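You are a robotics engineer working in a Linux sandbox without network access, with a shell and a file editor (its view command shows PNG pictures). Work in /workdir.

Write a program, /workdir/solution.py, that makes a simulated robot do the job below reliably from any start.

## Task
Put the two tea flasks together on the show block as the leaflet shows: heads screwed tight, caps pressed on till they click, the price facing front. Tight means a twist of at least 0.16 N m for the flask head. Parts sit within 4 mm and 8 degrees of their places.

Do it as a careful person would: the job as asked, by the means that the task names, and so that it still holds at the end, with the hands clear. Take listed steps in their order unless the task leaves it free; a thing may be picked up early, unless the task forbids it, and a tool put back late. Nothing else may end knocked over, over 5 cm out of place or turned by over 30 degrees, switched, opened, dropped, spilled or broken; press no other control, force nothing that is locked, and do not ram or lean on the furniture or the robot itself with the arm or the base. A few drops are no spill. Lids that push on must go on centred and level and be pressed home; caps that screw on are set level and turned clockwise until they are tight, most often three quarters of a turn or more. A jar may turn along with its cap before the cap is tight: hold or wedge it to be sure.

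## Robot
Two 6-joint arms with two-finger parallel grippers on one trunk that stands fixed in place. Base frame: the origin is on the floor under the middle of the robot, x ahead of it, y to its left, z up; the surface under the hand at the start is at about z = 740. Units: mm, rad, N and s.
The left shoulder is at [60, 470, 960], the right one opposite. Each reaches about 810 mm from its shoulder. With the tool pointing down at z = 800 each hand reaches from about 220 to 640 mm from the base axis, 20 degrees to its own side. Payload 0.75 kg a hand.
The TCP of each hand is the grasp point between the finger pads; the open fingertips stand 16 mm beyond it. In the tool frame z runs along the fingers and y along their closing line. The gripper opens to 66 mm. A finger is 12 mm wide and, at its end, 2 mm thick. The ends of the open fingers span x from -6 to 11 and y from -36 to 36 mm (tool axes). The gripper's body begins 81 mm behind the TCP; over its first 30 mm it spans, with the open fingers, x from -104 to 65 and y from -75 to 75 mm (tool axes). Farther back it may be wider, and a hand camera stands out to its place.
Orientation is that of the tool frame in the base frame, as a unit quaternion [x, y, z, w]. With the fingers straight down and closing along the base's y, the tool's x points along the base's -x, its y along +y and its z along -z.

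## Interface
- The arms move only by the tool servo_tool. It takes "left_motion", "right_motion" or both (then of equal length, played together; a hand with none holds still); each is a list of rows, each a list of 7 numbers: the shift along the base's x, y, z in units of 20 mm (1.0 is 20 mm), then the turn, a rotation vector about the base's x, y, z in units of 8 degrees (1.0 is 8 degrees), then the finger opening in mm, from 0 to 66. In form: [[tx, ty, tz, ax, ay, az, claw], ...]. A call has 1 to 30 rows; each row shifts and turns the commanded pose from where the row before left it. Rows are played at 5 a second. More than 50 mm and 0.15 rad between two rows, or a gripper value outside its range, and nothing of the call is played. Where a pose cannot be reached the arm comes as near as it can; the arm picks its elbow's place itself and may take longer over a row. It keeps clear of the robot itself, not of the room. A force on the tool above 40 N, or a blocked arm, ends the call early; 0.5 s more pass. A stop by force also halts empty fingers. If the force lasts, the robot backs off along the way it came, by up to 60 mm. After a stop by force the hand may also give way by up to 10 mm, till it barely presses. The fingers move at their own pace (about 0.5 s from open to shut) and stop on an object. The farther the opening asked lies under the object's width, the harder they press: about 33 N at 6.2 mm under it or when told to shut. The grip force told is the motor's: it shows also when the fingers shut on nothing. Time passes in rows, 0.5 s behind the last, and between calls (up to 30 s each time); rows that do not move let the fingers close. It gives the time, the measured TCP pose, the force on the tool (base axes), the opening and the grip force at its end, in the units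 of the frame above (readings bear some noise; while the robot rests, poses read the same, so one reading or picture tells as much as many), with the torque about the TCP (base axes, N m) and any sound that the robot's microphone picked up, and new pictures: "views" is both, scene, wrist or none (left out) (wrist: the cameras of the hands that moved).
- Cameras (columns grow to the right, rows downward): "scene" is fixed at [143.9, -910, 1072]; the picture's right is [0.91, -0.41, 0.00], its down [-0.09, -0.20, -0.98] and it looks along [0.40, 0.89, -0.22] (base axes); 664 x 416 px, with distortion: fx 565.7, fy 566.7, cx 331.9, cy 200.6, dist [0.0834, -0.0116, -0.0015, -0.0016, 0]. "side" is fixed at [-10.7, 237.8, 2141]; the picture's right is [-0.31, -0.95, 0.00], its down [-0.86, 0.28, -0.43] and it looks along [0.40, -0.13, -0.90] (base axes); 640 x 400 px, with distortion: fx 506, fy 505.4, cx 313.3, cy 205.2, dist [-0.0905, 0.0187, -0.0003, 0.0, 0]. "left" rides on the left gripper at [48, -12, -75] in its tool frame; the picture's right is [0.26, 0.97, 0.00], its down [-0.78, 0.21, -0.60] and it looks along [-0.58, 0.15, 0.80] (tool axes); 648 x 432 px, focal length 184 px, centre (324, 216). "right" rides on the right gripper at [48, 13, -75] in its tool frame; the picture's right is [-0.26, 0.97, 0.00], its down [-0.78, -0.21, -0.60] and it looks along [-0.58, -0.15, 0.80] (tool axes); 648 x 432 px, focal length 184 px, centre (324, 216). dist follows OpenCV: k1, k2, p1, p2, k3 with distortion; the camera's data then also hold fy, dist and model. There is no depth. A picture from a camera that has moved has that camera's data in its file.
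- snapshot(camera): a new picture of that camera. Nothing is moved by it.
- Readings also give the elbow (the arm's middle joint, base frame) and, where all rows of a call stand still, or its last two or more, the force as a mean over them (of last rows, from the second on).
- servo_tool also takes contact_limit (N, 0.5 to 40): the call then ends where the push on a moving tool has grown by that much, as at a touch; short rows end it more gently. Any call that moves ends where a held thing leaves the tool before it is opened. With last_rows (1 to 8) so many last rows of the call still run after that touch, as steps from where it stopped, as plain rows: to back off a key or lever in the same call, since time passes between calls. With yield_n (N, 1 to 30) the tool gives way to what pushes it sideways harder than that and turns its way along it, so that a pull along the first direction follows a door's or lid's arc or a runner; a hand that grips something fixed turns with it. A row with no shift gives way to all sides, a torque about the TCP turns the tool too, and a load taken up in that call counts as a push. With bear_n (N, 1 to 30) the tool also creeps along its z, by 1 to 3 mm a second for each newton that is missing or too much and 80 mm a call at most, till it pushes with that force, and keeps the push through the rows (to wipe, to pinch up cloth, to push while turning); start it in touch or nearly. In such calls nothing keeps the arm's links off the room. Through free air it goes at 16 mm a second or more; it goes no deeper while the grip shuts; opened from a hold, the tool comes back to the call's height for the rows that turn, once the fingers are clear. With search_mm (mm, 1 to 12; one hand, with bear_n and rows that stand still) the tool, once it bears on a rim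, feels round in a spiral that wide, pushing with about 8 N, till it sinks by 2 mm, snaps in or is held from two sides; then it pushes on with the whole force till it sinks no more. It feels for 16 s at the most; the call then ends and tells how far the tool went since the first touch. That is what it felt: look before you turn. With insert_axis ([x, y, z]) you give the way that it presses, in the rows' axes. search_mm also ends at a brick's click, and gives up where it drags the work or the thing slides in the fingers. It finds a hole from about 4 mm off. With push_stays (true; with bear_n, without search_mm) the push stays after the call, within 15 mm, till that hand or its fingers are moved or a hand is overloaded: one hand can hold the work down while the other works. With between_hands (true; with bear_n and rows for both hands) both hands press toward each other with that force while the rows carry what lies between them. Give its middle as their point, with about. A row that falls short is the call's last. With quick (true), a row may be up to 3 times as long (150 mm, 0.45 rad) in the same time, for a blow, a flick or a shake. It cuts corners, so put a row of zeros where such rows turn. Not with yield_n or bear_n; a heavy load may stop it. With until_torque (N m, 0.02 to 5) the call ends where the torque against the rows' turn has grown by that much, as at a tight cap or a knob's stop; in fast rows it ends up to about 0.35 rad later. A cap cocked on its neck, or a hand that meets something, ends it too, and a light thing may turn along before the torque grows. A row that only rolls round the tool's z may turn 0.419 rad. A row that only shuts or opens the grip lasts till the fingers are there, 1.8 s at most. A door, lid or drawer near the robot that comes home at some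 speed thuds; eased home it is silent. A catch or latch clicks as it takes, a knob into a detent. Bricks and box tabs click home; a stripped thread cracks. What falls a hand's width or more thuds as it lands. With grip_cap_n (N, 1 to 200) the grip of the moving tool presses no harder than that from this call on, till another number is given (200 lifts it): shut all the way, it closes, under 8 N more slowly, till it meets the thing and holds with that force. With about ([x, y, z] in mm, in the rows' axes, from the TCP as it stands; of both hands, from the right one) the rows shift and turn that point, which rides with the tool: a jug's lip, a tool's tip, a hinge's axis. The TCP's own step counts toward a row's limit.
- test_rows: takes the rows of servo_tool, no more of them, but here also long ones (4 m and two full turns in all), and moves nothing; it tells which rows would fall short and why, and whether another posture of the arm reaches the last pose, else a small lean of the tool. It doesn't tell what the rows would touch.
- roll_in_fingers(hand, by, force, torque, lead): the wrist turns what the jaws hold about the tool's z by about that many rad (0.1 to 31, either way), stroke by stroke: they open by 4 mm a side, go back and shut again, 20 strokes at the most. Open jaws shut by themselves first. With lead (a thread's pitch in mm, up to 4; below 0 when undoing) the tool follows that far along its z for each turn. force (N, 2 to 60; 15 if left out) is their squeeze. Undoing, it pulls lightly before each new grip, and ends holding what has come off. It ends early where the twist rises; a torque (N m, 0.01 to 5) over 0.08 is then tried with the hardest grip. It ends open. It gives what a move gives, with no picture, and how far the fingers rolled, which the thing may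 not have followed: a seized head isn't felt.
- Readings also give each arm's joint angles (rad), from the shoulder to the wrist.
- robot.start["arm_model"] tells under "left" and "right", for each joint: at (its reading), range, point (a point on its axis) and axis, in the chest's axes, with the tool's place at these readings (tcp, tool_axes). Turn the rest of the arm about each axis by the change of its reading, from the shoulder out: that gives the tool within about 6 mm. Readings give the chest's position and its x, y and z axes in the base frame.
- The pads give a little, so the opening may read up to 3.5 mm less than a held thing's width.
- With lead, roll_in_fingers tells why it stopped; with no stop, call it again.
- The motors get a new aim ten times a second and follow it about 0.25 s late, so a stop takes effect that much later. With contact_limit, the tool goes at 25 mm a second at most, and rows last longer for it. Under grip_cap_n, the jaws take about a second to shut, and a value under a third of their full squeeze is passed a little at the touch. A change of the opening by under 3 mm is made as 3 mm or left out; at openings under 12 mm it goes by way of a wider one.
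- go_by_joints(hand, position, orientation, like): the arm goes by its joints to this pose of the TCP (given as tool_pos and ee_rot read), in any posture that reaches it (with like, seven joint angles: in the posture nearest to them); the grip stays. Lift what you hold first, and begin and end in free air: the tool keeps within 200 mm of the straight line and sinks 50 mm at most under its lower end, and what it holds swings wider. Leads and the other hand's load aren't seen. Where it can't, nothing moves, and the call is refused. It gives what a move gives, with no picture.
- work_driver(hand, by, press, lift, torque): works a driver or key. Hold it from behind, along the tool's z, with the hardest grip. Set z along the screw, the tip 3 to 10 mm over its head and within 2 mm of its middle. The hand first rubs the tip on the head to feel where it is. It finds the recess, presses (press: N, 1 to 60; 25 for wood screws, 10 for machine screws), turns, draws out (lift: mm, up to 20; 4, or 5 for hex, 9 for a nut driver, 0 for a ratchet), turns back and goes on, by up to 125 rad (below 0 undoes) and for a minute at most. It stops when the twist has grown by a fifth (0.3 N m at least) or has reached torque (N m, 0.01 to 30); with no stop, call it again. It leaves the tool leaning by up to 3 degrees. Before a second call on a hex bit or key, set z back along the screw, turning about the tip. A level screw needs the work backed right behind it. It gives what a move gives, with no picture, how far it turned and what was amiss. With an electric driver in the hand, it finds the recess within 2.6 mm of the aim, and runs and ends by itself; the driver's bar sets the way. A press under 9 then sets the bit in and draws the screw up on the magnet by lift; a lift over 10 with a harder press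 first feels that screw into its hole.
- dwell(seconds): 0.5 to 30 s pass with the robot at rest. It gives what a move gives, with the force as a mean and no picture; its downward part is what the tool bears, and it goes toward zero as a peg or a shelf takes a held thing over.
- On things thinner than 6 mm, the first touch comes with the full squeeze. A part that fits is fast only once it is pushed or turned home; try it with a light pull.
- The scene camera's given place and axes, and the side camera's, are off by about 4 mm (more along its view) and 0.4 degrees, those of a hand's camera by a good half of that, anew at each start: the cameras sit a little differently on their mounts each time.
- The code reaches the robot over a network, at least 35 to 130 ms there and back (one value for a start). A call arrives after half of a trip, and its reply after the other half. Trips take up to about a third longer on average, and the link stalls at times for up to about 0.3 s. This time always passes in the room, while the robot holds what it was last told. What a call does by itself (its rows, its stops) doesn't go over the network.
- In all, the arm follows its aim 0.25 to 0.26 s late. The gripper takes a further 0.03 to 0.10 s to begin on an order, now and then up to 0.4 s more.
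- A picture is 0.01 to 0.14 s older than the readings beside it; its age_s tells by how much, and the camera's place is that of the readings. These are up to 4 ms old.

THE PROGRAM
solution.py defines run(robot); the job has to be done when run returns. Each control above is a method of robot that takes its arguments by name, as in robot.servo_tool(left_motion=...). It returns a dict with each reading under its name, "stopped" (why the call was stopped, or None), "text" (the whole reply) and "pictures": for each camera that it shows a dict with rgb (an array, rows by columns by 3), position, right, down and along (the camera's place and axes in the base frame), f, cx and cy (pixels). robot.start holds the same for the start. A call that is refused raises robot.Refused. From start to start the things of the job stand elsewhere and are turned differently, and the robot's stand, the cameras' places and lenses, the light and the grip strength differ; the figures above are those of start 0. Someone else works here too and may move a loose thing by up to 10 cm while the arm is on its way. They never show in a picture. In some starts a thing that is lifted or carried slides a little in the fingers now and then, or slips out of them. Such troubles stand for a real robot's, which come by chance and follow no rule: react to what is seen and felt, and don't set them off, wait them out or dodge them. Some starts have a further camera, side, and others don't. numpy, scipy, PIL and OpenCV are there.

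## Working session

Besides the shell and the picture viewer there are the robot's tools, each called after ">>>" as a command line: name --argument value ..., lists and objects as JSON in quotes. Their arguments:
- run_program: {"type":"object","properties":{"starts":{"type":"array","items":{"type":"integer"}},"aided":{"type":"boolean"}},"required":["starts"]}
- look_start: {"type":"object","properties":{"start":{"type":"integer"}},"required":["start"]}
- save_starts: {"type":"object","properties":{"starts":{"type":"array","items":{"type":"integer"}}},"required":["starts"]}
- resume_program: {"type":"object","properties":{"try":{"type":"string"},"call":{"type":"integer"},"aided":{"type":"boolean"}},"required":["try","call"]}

Start 0 reads:
time_s: 0.0
left_tool_pos: [264.8, 118.8, 1066.2]
left_ee_rot: [0.0, 1.0, 0.006, -0.003]
left_contact_force: [0.0, -0.6, 0.1]
left_torque: [-0.08, 0.0, 0.01]
left_finger_gap: 66.1
left_grip_force: 0.0
left_joint angles: [1.044, 0.171, 0.0, 1.332, 0.0, 1.653, 1.042]
left_elbow: [115.0, 375.0, 1244.9]
right_tool_pos: [275.1, -92.8, 1081.5]
right_ee_rot: [-0.002, 1.0, -0.004, -0.002]
right_contact_force: [-0.7, 0.1, -0.7]
right_torque: [-0.02, 0.01, 0.01]
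right_finger_gap: 66.1
right_grip_force: 0.0
right_joint angles: [1.052, 0.279, 0.0, 1.126, 0.0, 1.745, 1.049]
right_elbow: [130.1, -348.2, 1232.0]
chest position: [0.0, -0.1, 960.1]
chest axes: [[1.0, 0.0004, 0.0], [-0.0004, 1.0, 0.0], [0.0, 0.0, 1.0]]
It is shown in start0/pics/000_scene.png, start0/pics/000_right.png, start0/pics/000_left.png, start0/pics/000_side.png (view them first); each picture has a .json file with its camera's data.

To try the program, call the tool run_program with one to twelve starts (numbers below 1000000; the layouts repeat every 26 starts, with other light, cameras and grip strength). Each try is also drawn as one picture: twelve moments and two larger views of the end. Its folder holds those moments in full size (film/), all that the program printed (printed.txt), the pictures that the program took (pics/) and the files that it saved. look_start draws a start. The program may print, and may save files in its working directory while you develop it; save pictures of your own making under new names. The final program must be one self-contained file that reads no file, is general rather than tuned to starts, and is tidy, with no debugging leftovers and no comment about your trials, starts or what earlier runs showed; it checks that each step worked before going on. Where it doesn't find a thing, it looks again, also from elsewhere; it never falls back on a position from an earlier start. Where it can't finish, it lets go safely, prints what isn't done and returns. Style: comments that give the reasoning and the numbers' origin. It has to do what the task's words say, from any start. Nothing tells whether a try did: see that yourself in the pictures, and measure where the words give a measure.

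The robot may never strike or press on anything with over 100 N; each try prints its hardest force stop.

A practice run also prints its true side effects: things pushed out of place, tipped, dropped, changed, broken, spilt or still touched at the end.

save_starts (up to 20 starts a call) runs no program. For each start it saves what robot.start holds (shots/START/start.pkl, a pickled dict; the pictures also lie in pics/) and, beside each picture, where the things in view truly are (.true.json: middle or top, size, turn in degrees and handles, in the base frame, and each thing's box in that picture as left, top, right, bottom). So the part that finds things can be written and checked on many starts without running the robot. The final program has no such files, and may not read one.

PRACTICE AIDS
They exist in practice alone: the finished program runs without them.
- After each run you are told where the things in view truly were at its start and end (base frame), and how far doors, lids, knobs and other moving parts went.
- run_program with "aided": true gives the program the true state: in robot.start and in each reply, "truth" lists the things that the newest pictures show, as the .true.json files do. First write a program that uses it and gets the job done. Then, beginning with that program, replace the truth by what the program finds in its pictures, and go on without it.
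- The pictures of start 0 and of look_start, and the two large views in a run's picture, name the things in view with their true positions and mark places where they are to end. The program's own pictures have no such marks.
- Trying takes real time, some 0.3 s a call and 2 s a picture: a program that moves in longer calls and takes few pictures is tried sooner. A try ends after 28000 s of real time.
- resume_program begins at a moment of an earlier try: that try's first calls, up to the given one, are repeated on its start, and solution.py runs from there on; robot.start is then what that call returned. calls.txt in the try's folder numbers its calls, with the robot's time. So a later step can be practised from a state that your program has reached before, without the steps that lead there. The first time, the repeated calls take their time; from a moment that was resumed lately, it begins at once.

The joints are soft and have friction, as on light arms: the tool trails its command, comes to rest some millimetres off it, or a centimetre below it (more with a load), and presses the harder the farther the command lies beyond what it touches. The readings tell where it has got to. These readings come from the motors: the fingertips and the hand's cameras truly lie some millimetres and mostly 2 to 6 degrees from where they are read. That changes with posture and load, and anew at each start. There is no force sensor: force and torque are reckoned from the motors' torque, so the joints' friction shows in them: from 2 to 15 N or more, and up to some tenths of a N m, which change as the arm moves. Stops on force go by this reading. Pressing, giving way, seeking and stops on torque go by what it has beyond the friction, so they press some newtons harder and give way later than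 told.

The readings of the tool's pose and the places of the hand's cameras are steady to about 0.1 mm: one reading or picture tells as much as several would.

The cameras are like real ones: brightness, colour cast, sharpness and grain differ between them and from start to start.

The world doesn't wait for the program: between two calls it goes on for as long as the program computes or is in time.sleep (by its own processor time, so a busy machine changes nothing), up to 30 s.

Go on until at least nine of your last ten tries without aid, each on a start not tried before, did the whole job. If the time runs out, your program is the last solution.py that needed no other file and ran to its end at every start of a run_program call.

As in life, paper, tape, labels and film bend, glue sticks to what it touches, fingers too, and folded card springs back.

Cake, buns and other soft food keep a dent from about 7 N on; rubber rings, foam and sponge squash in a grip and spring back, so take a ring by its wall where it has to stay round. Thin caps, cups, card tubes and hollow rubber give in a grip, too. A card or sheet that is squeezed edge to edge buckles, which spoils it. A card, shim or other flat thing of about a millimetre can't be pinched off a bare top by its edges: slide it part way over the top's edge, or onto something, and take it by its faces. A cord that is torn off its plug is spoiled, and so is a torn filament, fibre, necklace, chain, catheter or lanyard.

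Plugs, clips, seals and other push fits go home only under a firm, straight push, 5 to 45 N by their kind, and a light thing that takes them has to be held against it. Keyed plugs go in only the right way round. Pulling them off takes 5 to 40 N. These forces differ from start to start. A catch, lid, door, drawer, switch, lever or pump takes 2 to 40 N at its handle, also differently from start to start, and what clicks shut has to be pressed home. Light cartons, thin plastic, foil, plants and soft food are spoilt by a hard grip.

```bash
cd /workdir; ls -laR . | head -60; cat start0/pics/*.json | head -200; nproc; free -g; python3 --version
```

```text
.:
total 16
drwxr-xr-x  4 agent agent 4096 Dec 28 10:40 .
drwxr-xr-x 22 root  root  4096 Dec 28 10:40 ..
drwxr-xr-x  2 agent agent 4096 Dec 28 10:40 pics
drwxr-xr-x  3 agent agent 4096 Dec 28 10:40 start0

./pics:
total 8
drwxr-xr-x 2 agent agent 4096 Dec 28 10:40 .
drwxr-xr-x 4 agent agent 4096 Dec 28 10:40 ..

./start0:
total 12
drwxr-xr-x 3 agent agent 4096 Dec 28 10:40 .
drwxr-xr-x 4 agent agent 4096 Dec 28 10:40 ..
drwxr-xr-x 2 agent agent 4096 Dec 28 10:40 pics

./start0/pics:
total 1460
drwxr-xr-x 2 agent agent   4096 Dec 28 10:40 .
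drwxr-xr-x 3 agent agent   4096 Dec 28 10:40 ..
-rw-r--r-- 1 agent agent    195 Jan  1  1970 000_left.json
-rw-r--r-- 1 agent agent 376253 Jan  1  1970 000_left.png
-rw-r--r-- 1 agent agent    196 Jan  1  1970 000_right.json
-rw-r--r-- 1 agent agent 361291 Jan  1  1970 000_right.png
-rw-r--r-- 1 agent agent    276 Jan  1  1970 000_scene.json
-rw-r--r-- 1 agent agent 349283 Jan  1  1970 000_scene.png
-rw-r--r-- 1 agent agent    273 Jan  1  1970 000_side.json
-rw-r--r-- 1 agent agent 376205 Jan  1  1970 000_side.png
{"position": [217.6, 105.3, 1142.3], "right": [-0.2563, 0.9666, 0.0121], "down": [0.7792, 0.1992, 0.5943], "along": [0.572, 0.1618, -0.8041], "f": 184.5, "cx": 324.0, "cy": 216.0, "age_s": 0.047}{"position": [227.0, -79.6, 1156.8], "right": [0.252, 0.9677, -0.0094], "down": [0.7787, -0.197, 0.5956], "along": [0.5746, -0.1575, -0.8031], "f": 184.5, "cx": 324.0, "cy": 216.0, "age_s": 0.027}{"position": [143.9, -910.0, 1072.0], "right": [0.9134, -0.407, 0.0], "down": [-0.0884, -0.1983, -0.9761], "along": [0.3973, 0.8916, -0.2171], "f": 565.7, "cx": 331.9, "cy": 200.6, "fy": 566.7, "dist": [0.0834, -0.0116, -0.0015, -0.0016, 0], "model": "radial", "age_s": 0.046}{"position": [-10.7, 237.8, 2141.0], "right": [-0.3114, -0.9503, 0.0], "down": [-0.8599, 0.2817, -0.4257], "along": [0.4046, -0.1326, -0.9049], "f": 506.0, "cx": 313.3, "cy": 205.2, "fy": 505.4, "dist": [-0.0905, 0.0187, -0.0003, 0.0, 0], "model": "radial", "age_s": 0.057}2
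               total        used        free      shared  buff/cache   available
Mem:               3           0           3           0           0           3
Swap:              0           0           0
Python 3.13.15
```

View /workdir/start0/pics/000_scene.png

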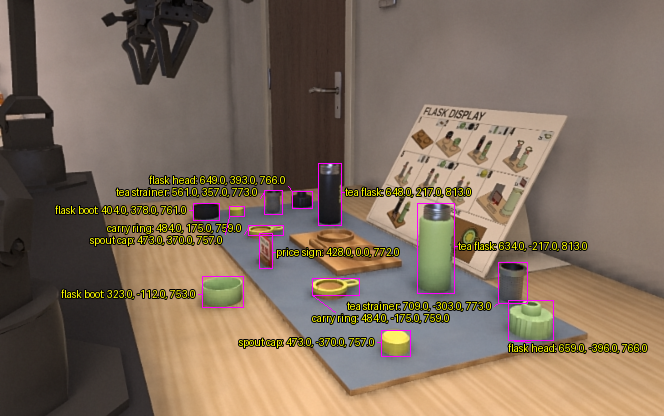

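View /workdir/start0/pics/000_right.png

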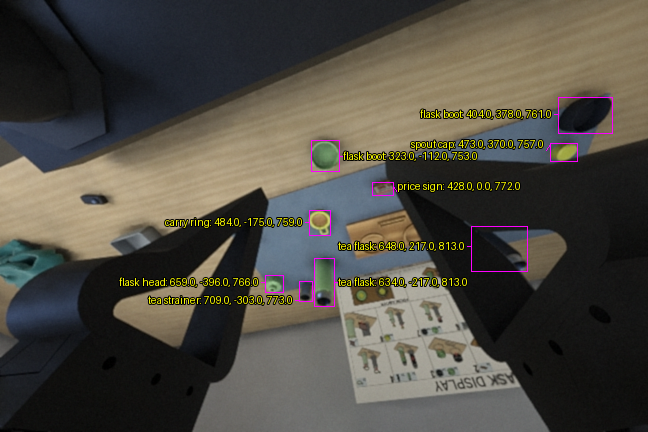

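View /workdir/start0/pics/000_left.png

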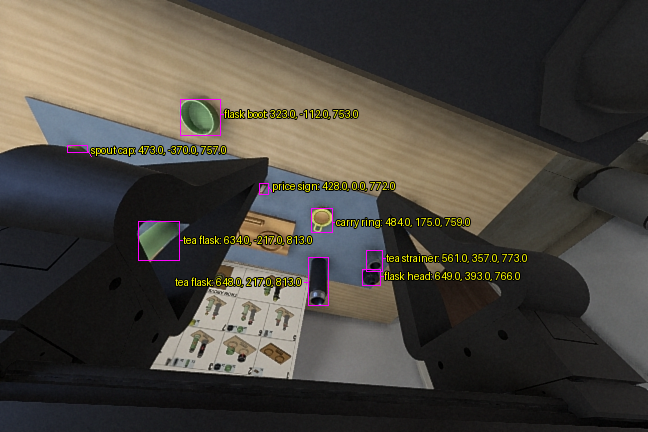

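View /workdir/start0/pics/000_side.png

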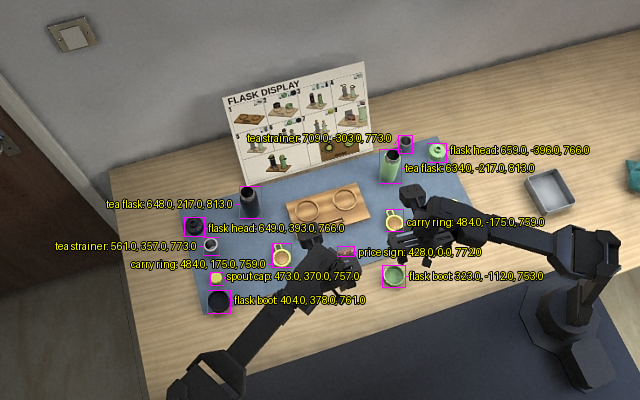

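>>> save_starts --starts '[0,1,2,3,4,5,6,7,8,9,10,11,12]'

```text
shots/0: start.pkl, pics/000_scene.true.json, pics/000_right.true.json, pics/000_left.true.json, pics/000_side.true.json
shots/1: start.pkl, pics/000_scene.true.json, pics/000_right.true.json, pics/000_left.true.json, pics/000_side.true.json
shots/2: start.pkl, pics/000_scene.true.json, pics/000_right.true.json, pics/000_left.true.json, pics/000_side.true.json
shots/3: start.pkl, pics/000_scene.true.json, pics/000_right.true.json, pics/000_left.true.json, pics/000_side.true.json
shots/4: start.pkl, pics/000_scene.true.json, pics/000_right.true.json, pics/000_left.true.json, pics/000_side.true.json
shots/5: start.pkl, pics/000_scene.true.json, pics/000_right.true.json, pics/000_left.true.json, pics/000_side.true.json
shots/6: start.pkl, pics/000_scene.true.json, pics/000_right.true.json, pics/000_left.true.json, pics/000_side.true.json
shots/7: start.pkl, pics/000_scene.true.json, pics/000_right.true.json, pics/000_left.true.json, pics/000_side.true.json
shots/8: start.pkl, pics/000_scene.true.json, pics/000_right.true.json, pics/000_left.true.json, pics/000_side.true.json
shots/9: start.pkl, pics/000_scene.true.json, pics/000_right.true.json, pics/000_left.true.json, pics/000_side.true.json
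shots/10: start.pkl, pics/000_scene.true.json, pics/000_right.true.json, pics/000_left.true.json, pics/000_side.true.json
shots/11: start.pkl, pics/000_scene.true.json, pics/000_right.true.json, pics/000_left.true.json, pics/000_side.true.json
shots/12: start.pkl, pics/000_scene.true.json, pics/000_right.true.json, pics/000_left.true.json, pics/000_side.true.json
```

```bash
cd /workdir; ls -R shots/0; cat shots/0/pics/000_scene.true.json; echo; python3 -c "
import pickle
d=pickle.load(open('shots/0/start.pkl','rb'))
for k,v in d.items():
    if k=='pictures':
        for c,p in v.items(): print(c,{a:(b if a!='rgb' else b.shape) for a,b in p.items()})
    else: print(k,':',v)
"; pip list 2>/dev/null
```

```text
shots/0:
pics
start.pkl

shots/0/pics:
000_left.json
000_left.png
000_left.true.json
000_right.json
000_right.png
000_right.true.json
000_scene.json
000_scene.png
000_scene.true.json
000_side.json
000_side.png
000_side.true.json
{"time_s": 0.0, "things": [{"name": "flask boot", "centre": [404.0, 378.0, 761.0], "size": [59.0, 59.0, 26.0], "yaw": -73.0, "tilt": 0, "foot_top_z": [748.0, 774.0], "box": [193, 203, 219, 220]}, {"name": "tea flask", "centre": [648.0, 217.0, 813.0], "size": [52.0, 52.0, 130.0], "yaw": 51.0, "tilt": 0, "foot_top_z": [748.0, 878.0], "box": [318, 163, 341, 225]}, {"name": "tea strainer", "centre": [561.0, 357.0, 773.0], "size": [40.0, 40.0, 50.0], "yaw": 26.0, "tilt": 0, "foot_top_z": [748.0, 798.0], "box": [264, 190, 282, 214]}, {"name": "carry ring", "centre": [484.0, 175.0, 759.0], "size": [76.0, 54.0, 7.0], "yaw": 0.0, "tilt": 0, "foot_top_z": [756.0, 762.0], "box": [248, 225, 283, 235]}, {"name": "flask boot", "centre": [323.0, -112.0, 753.0], "size": [59.0, 59.0, 26.0], "yaw": 39.0, "tilt": 0, "foot_top_z": [740.0, 766.0], "box": [202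, 276, 243, 307]}, {"name": "tea flask", "centre": [634.0, -217.0, 813.0], "size": [52.0, 52.0, 130.0], "yaw": 39.0, "tilt": 0, "foot_top_z": [748.0, 878.0], "box": [417, 203, 454, 293]}, {"name": "tea strainer", "centre": [709.0, -303.0, 773.0], "size": [40.0, 40.0, 50.0], "yaw": -123.0, "tilt": 0, "foot_top_z": [748.0, 798.0], "box": [498, 262, 527, 303]}, {"name": "carry ring", "centre": [484.0, -175.0, 759.0], "size": [76.0, 54.0, 7.0], "yaw": 0.0, "tilt": 0, "foot_top_z": [756.0, 762.0], "box": [312, 278, 359, 295]}, {"name": "price sign", "centre": [428.0, 0.0, 772.0], "size": [58.0, 3.0, 48.0], "yaw": -90.0, "tilt": 0, "foot_top_z": [748.0, 796.0], "box": [259, 233, 272, 268]}, {"name": "flask head", "centre": [649.0, 393.0, 766.0], "size": [52.0, 52.0, 37.0], "yaw": -23.0, "tilt": 0, "foot_top_z": [748.0, 785.0], "box": [292, 191, 312, 208]}, {"name": "spout cap", "centre": [473.0, 370.0, 757.0], "size": [34.0, 34.0, 18.0], "yaw": -90.0, "tilt": 0, "foot_top_z": [748.0, 766.0], "box": [229, 206, 244, 216]}, {"name": "flask head", "centre": [659.0, -396.0, 766.0], "size": [52.0, 52.0, 37.0], "yaw": 137.0, "tilt": 0, "foot_top_z": [748.0, 785.0], "box": [508, 300, 553, 340]}, {"name": "spout cap", "centre": [473.0, -370.0, 757.0], "size": [34.0, 34.0, 18.0], "yaw": -90.0, "tilt": 0, "foot_top_z": [748.0, 766.0], "box": [381, 330, 410, 356]}]}
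stopped : None
text : time_s: 0.0
left_tool_pos: [264.8, 118.8, 1066.2]
left_ee_rot: [0.0, 1.0, 0.006, -0.003]
left_contact_force: [0.0, -0.6, 0.1]
left_torque: [-0.08, 0.0, 0.01]
left_finger_gap: 66.1
left_grip_force: 0.0
left_joint angles: [1.044, 0.171, 0.0, 1.332, 0.0, 1.653, 1.042]
left_elbow: [115.0, 375.0, 1244.9]
right_tool_pos: [275.1, -92.8, 1081.5]
right_ee_rot: [-0.002, 1.0, -0.004, -0.002]
right_contact_force: [-0.7, 0.1, -0.7]
right_torque: [-0.02, 0.01, 0.01]
right_finger_gap: 66.1
right_grip_force: 0.0
right_joint angles: [1.052, 0.279, 0.0, 1.126, 0.0, 1.745, 1.049]
right_elbow: [130.1, -348.2, 1232.0]
chest position: [0.0, -0.1, 960.1]
chest axes: [[1.0, 0.0004, 0.0], [-0.0004, 1.0, 0.0], [0.0, 0.0, 1.0]]
time_s : 0.0
left_tool_pos : [264.8, 118.8, 1066.2]
left_ee_rot : [0.0, 1.0, 0.006, -0.003]
left_contact_force : [0.0, -0.6, 0.1]
left_torque : [-0.08, 0.0, 0.01]
left_finger_gap : 66.1
left_grip_force : 0.0
left_joint angles : [1.044, 0.171, 0.0, 1.332, 0.0, 1.653, 1.042]
left_elbow : [115.0, 375.0, 1244.9]
right_tool_pos : [275.1, -92.8, 1081.5]
right_ee_rot : [-0.002, 1.0, -0.004, -0.002]
right_contact_force : [-0.7, 0.1, -0.7]
right_torque : [-0.02, 0.01, 0.01]
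right_finger_gap : 66.1
right_grip_force : 0.0
right_joint angles : [1.052, 0.279, 0.0, 1.126, 0.0, 1.745, 1.049]
right_elbow : [130.1, -348.2, 1232.0]
chest position : [0.0, -0.1, 960.1]
chest axes : [[1.0, 0.0004, 0.0], [-0.0004, 1.0, 0.0], [0.0, 0.0, 1.0]]
scene {'position': array([ 143.9, -910. , 1072. ]), 'right': array([ 0.9134, -0.407 ,  0.    ]), 'down': array([-0.0884, -0.1983, -0.9761]), 'along': array([ 0.3973,  0.8916, -0.2171]), 'f': 565.7, 'cx': 331.9, 'cy': 200.6, 'fy': 566.7, 'dist': array([ 0.0834, -0.0116, -0.0015, -0.0016,  0.    ]), 'model': 'radial', 'age_s': 0.046, 'rgb': (416, 664, 3)}
right {'position': array([ 227. ,  -79.6, 1156.8]), 'right': array([ 0.252 ,  0.9677, -0.0094]), 'down': array([ 0.7787, -0.197 ,  0.5956]), 'along': array([ 0.5746, -0.1575, -0.8031]), 'f': 184.5, 'cx': 324.0, 'cy': 216.0, 'age_s': 0.027, 'rgb': (432, 648, 3)}
left {'position': array([ 217.6,  105.3, 1142.3]), 'right': array([-0.2563,  0.9666,  0.0121]), 'down': array([0.7792, 0.1992, 0.5943]), 'along': array([ 0.572 ,  0.1618, -0.8041]), 'f': 184.5, 'cx': 324.0, 'cy': 216.0, 'age_s': 0.047, 'rgb': (432, 648, 3)}
side {'position': array([ -10.7,  237.8, 2141. ]), 'right': array([-0.3114, -0.9503,  0.    ]), 'down': array([-0.8599,  0.2817, -0.4257]), 'along': array([ 0.4046, -0.1326, -0.9049]), 'f': 506.0, 'cx': 313.3, 'cy': 205.2, 'fy': 505.4, 'dist': array([-0.0905,  0.0187, -0.0003,  0.    ,  0.    ]), 'model': 'radial', 'age_s': 0.057, 'rgb': (400, 640, 3)}
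arm_model : {'left': {'at': [1.04318, 0.17139, 0.0, 1.33116, 0.0, 1.65265, 1.04161], 'range': [[-3.05433, 3.05433], [-1.81514, 1.22173], [0.0, 0.0], [0.03491, 3.10669], [-3.05433, 3.05433], [-1.8326, 2.19911], [-3.05433, 3.05433]], 'point': [[60.0, 470.0, -48.0], [60.0, 470.0, 0.0], [60.0, 470.0, 0.0], [115.3, 375.1, 285.5], [215.8, 202.7, 299.1], [266.0, 116.5, 305.9], [265.3, 117.7, 201.2]], 'axis': [[0.0, 0.0, -1.0], [0.864, 0.5035, 0.0], [0.0, 0.0, 0.0], [0.864, 0.5035, 0.0], [-0.5023, 0.862, -0.0683], [0.864, 0.5035, 0.0], [0.0068, -0.0117, 0.9999]], 'slides': [False, False, False, False, False, False, False], 'tcp': [264.7, 118.8, 106.2], 'tool_axes': [[-1.0, 0.0006, 0.0061], [0.0007, 0.9999, 0.0116], [-0.006, 0.0117, -0.9999]]}, 'right': {'at': [1.05296, 0.27995, 0.0, 1.12539, 0.0, 1.74568, 1.04877], 'range': [[-3.05433, 3.05433], [-1.81514, 1.22173], [0.0, 0.0], [0.03491, 3.10669], [-3.05433, 3.05433], [-1.8326, 2.19911], [-3.05433, 3.05433]], 'point': [[60.0, -470.0, -48.1], [60.0, -470.0, 0.0], [60.0, -470.0, 0.0], [129.4, -348.2, 271.9], [227.0, -176.8, 304.8], [275.8, -91.1, 321.3], [275.4, -92.0, 216.6]], 'axis': [[0.0, 0.0, 1.0], [-0.8689, 0.495, 0.0], [0.0, 0.0, 0.0], [-0.8689, 0.495, 0.0], [0.4882, 0.857, 0.1648], [-0.8689, 0.495, 0.0], [-0.0046, -0.0081, -1.0]], 'slides': [False, False, False, False, False, False, False], 'tcp': [275.0, -92.8, 121.6], 'tool_axes': [[-1.0, -0.0033, 0.0039], [-0.0033, 1.0, -0.0081], [-0.0038, -0.0081, -1.0]]}}
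```

>>> save_starts --starts '[13,14,15,16,17,18,19,20,21,22,23,24,25]'

```text
shots/13: start.pkl, pics/000_scene.true.json, pics/000_right.true.json, pics/000_left.true.json, pics/000_side.true.json
shots/14: start.pkl, pics/000_scene.true.json, pics/000_right.true.json, pics/000_left.true.json, pics/000_side.true.json
shots/15: start.pkl, pics/000_scene.true.json, pics/000_right.true.json, pics/000_left.true.json, pics/000_side.true.json
shots/16: start.pkl, pics/000_scene.true.json, pics/000_right.true.json, pics/000_left.true.json, pics/000_side.true.json
shots/17: start.pkl, pics/000_scene.true.json, pics/000_right.true.json, pics/000_left.true.json, pics/000_side.true.json
shots/18: start.pkl, pics/000_scene.true.json, pics/000_right.true.json, pics/000_left.true.json, pics/000_side.true.json
shots/19: start.pkl, pics/000_scene.true.json, pics/000_right.true.json, pics/000_left.true.json, pics/000_side.true.json
shots/20: start.pkl, pics/000_scene.true.json, pics/000_right.true.json, pics/000_left.true.json, pics/000_side.true.json
shots/21: start.pkl, pics/000_scene.true.json, pics/000_right.true.json, pics/000_left.true.json, pics/000_side.true.json
shots/22: start.pkl, pics/000_scene.true.json, pics/000_right.true.json, pics/000_left.true.json, pics/000_side.true.json
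shots/23: start.pkl, pics/000_scene.true.json, pics/000_right.true.json, pics/000_left.true.json, pics/000_side.true.json
shots/24: start.pkl, pics/000_scene.true.json, pics/000_right.true.json, pics/000_left.true.json, pics/000_side.true.json
shots/25: start.pkl, pics/000_scene.true.json, pics/000_right.true.json, pics/000_left.true.json, pics/000_side.true.json
```

```bash
cd /workdir; python3 -c "
import numpy, scipy, cv2, PIL; print(numpy.__version__, scipy.__version__, cv2.__version__, PIL.__version__)
"; which gcc g++ cc; python3 -c "import torch" ; python3 -c "import mujoco"; python3 -c "import matplotlib"; python3 -c "import sklearn"; python3 - <<'E'
import json,glob,pickle
for s in range(26):
    th={}
    cams=[]
    for f in sorted(glob.glob(f'shots/{s}/pics/*.true.json')):
        cams.append(f.split('_')[1].split('.')[0])
        for t in json.load(open(f))['things']:
            th[(t['name'],tuple(t['centre']))]=t
    d=pickle.load(open(f'shots/{s}/start.pkl','rb'))
    print('== ',s,cams, d['scene']['position'], d.get('side',{}).get('position'), d['left_tool_pos'], d['right_tool_pos'], d['chest position'])
    if s<8:
      for k,t in sorted(th.items()):
        print('  ',t['name'],t['centre'],t['size'],t['yaw'],t['tilt'],t['foot_top_z'],{a:b for a,b in t.items() if a not in('name','centre','size','yaw','tilt','foot_top_z','box')})
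E
```

```text
2.3.5 1.16.1 4.12.0 12.3.0which: no gcc in (/usr/local/sbin:/usr/local/bin:/usr/sbin:/usr/bin:/sbin:/bin)
which: no g++ in (/usr/local/sbin:/usr/local/bin:/usr/sbin:/usr/bin:/sbin:/bin)
which: no cc in (/usr/local/sbin:/usr/local/bin:/usr/sbin:/usr/bin:/sbin:/bin)
Traceback (most recent call last):
  File "<string>", line 1, in <module>
    import torch
ModuleNotFoundError: No module named 'torch'
Traceback (most recent call last):
  File "<string>", line 1, in <module>
    import matplotlib
ModuleNotFoundError: No module named 'matplotlib'
Traceback (most recent call last):
  File "<string>", line 1, in <module>
    import sklearn
ModuleNotFoundError: No module named 'sklearn'
Traceback (most recent call last):
  File "<stdin>", line 10, in <module>
KeyError: 'scene'
```

```bash
cd /workdir; mkdir -p tmp; python3 - <<'E'
from PIL import Image
ims=[Image.open(f'shots/{s}/pics/000_scene.png') for s in range(12)]
W=max(i.width for i in ims);H=max(i.height for i in ims)
m=Image.new('RGB',(W*3,H*4))
for k,i in enumerate(ims): m.paste(i,((k%3)*W,(k//3)*H))
m.save('tmp/m.png'); print([i.size for i in ims])
E
```

```text
[(664, 416), (664, 416), (664, 416), (664, 416), (664, 416), (664, 416), (664, 416), (664, 416), (664, 416), (664, 416), (664, 416), (664, 416)]
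```

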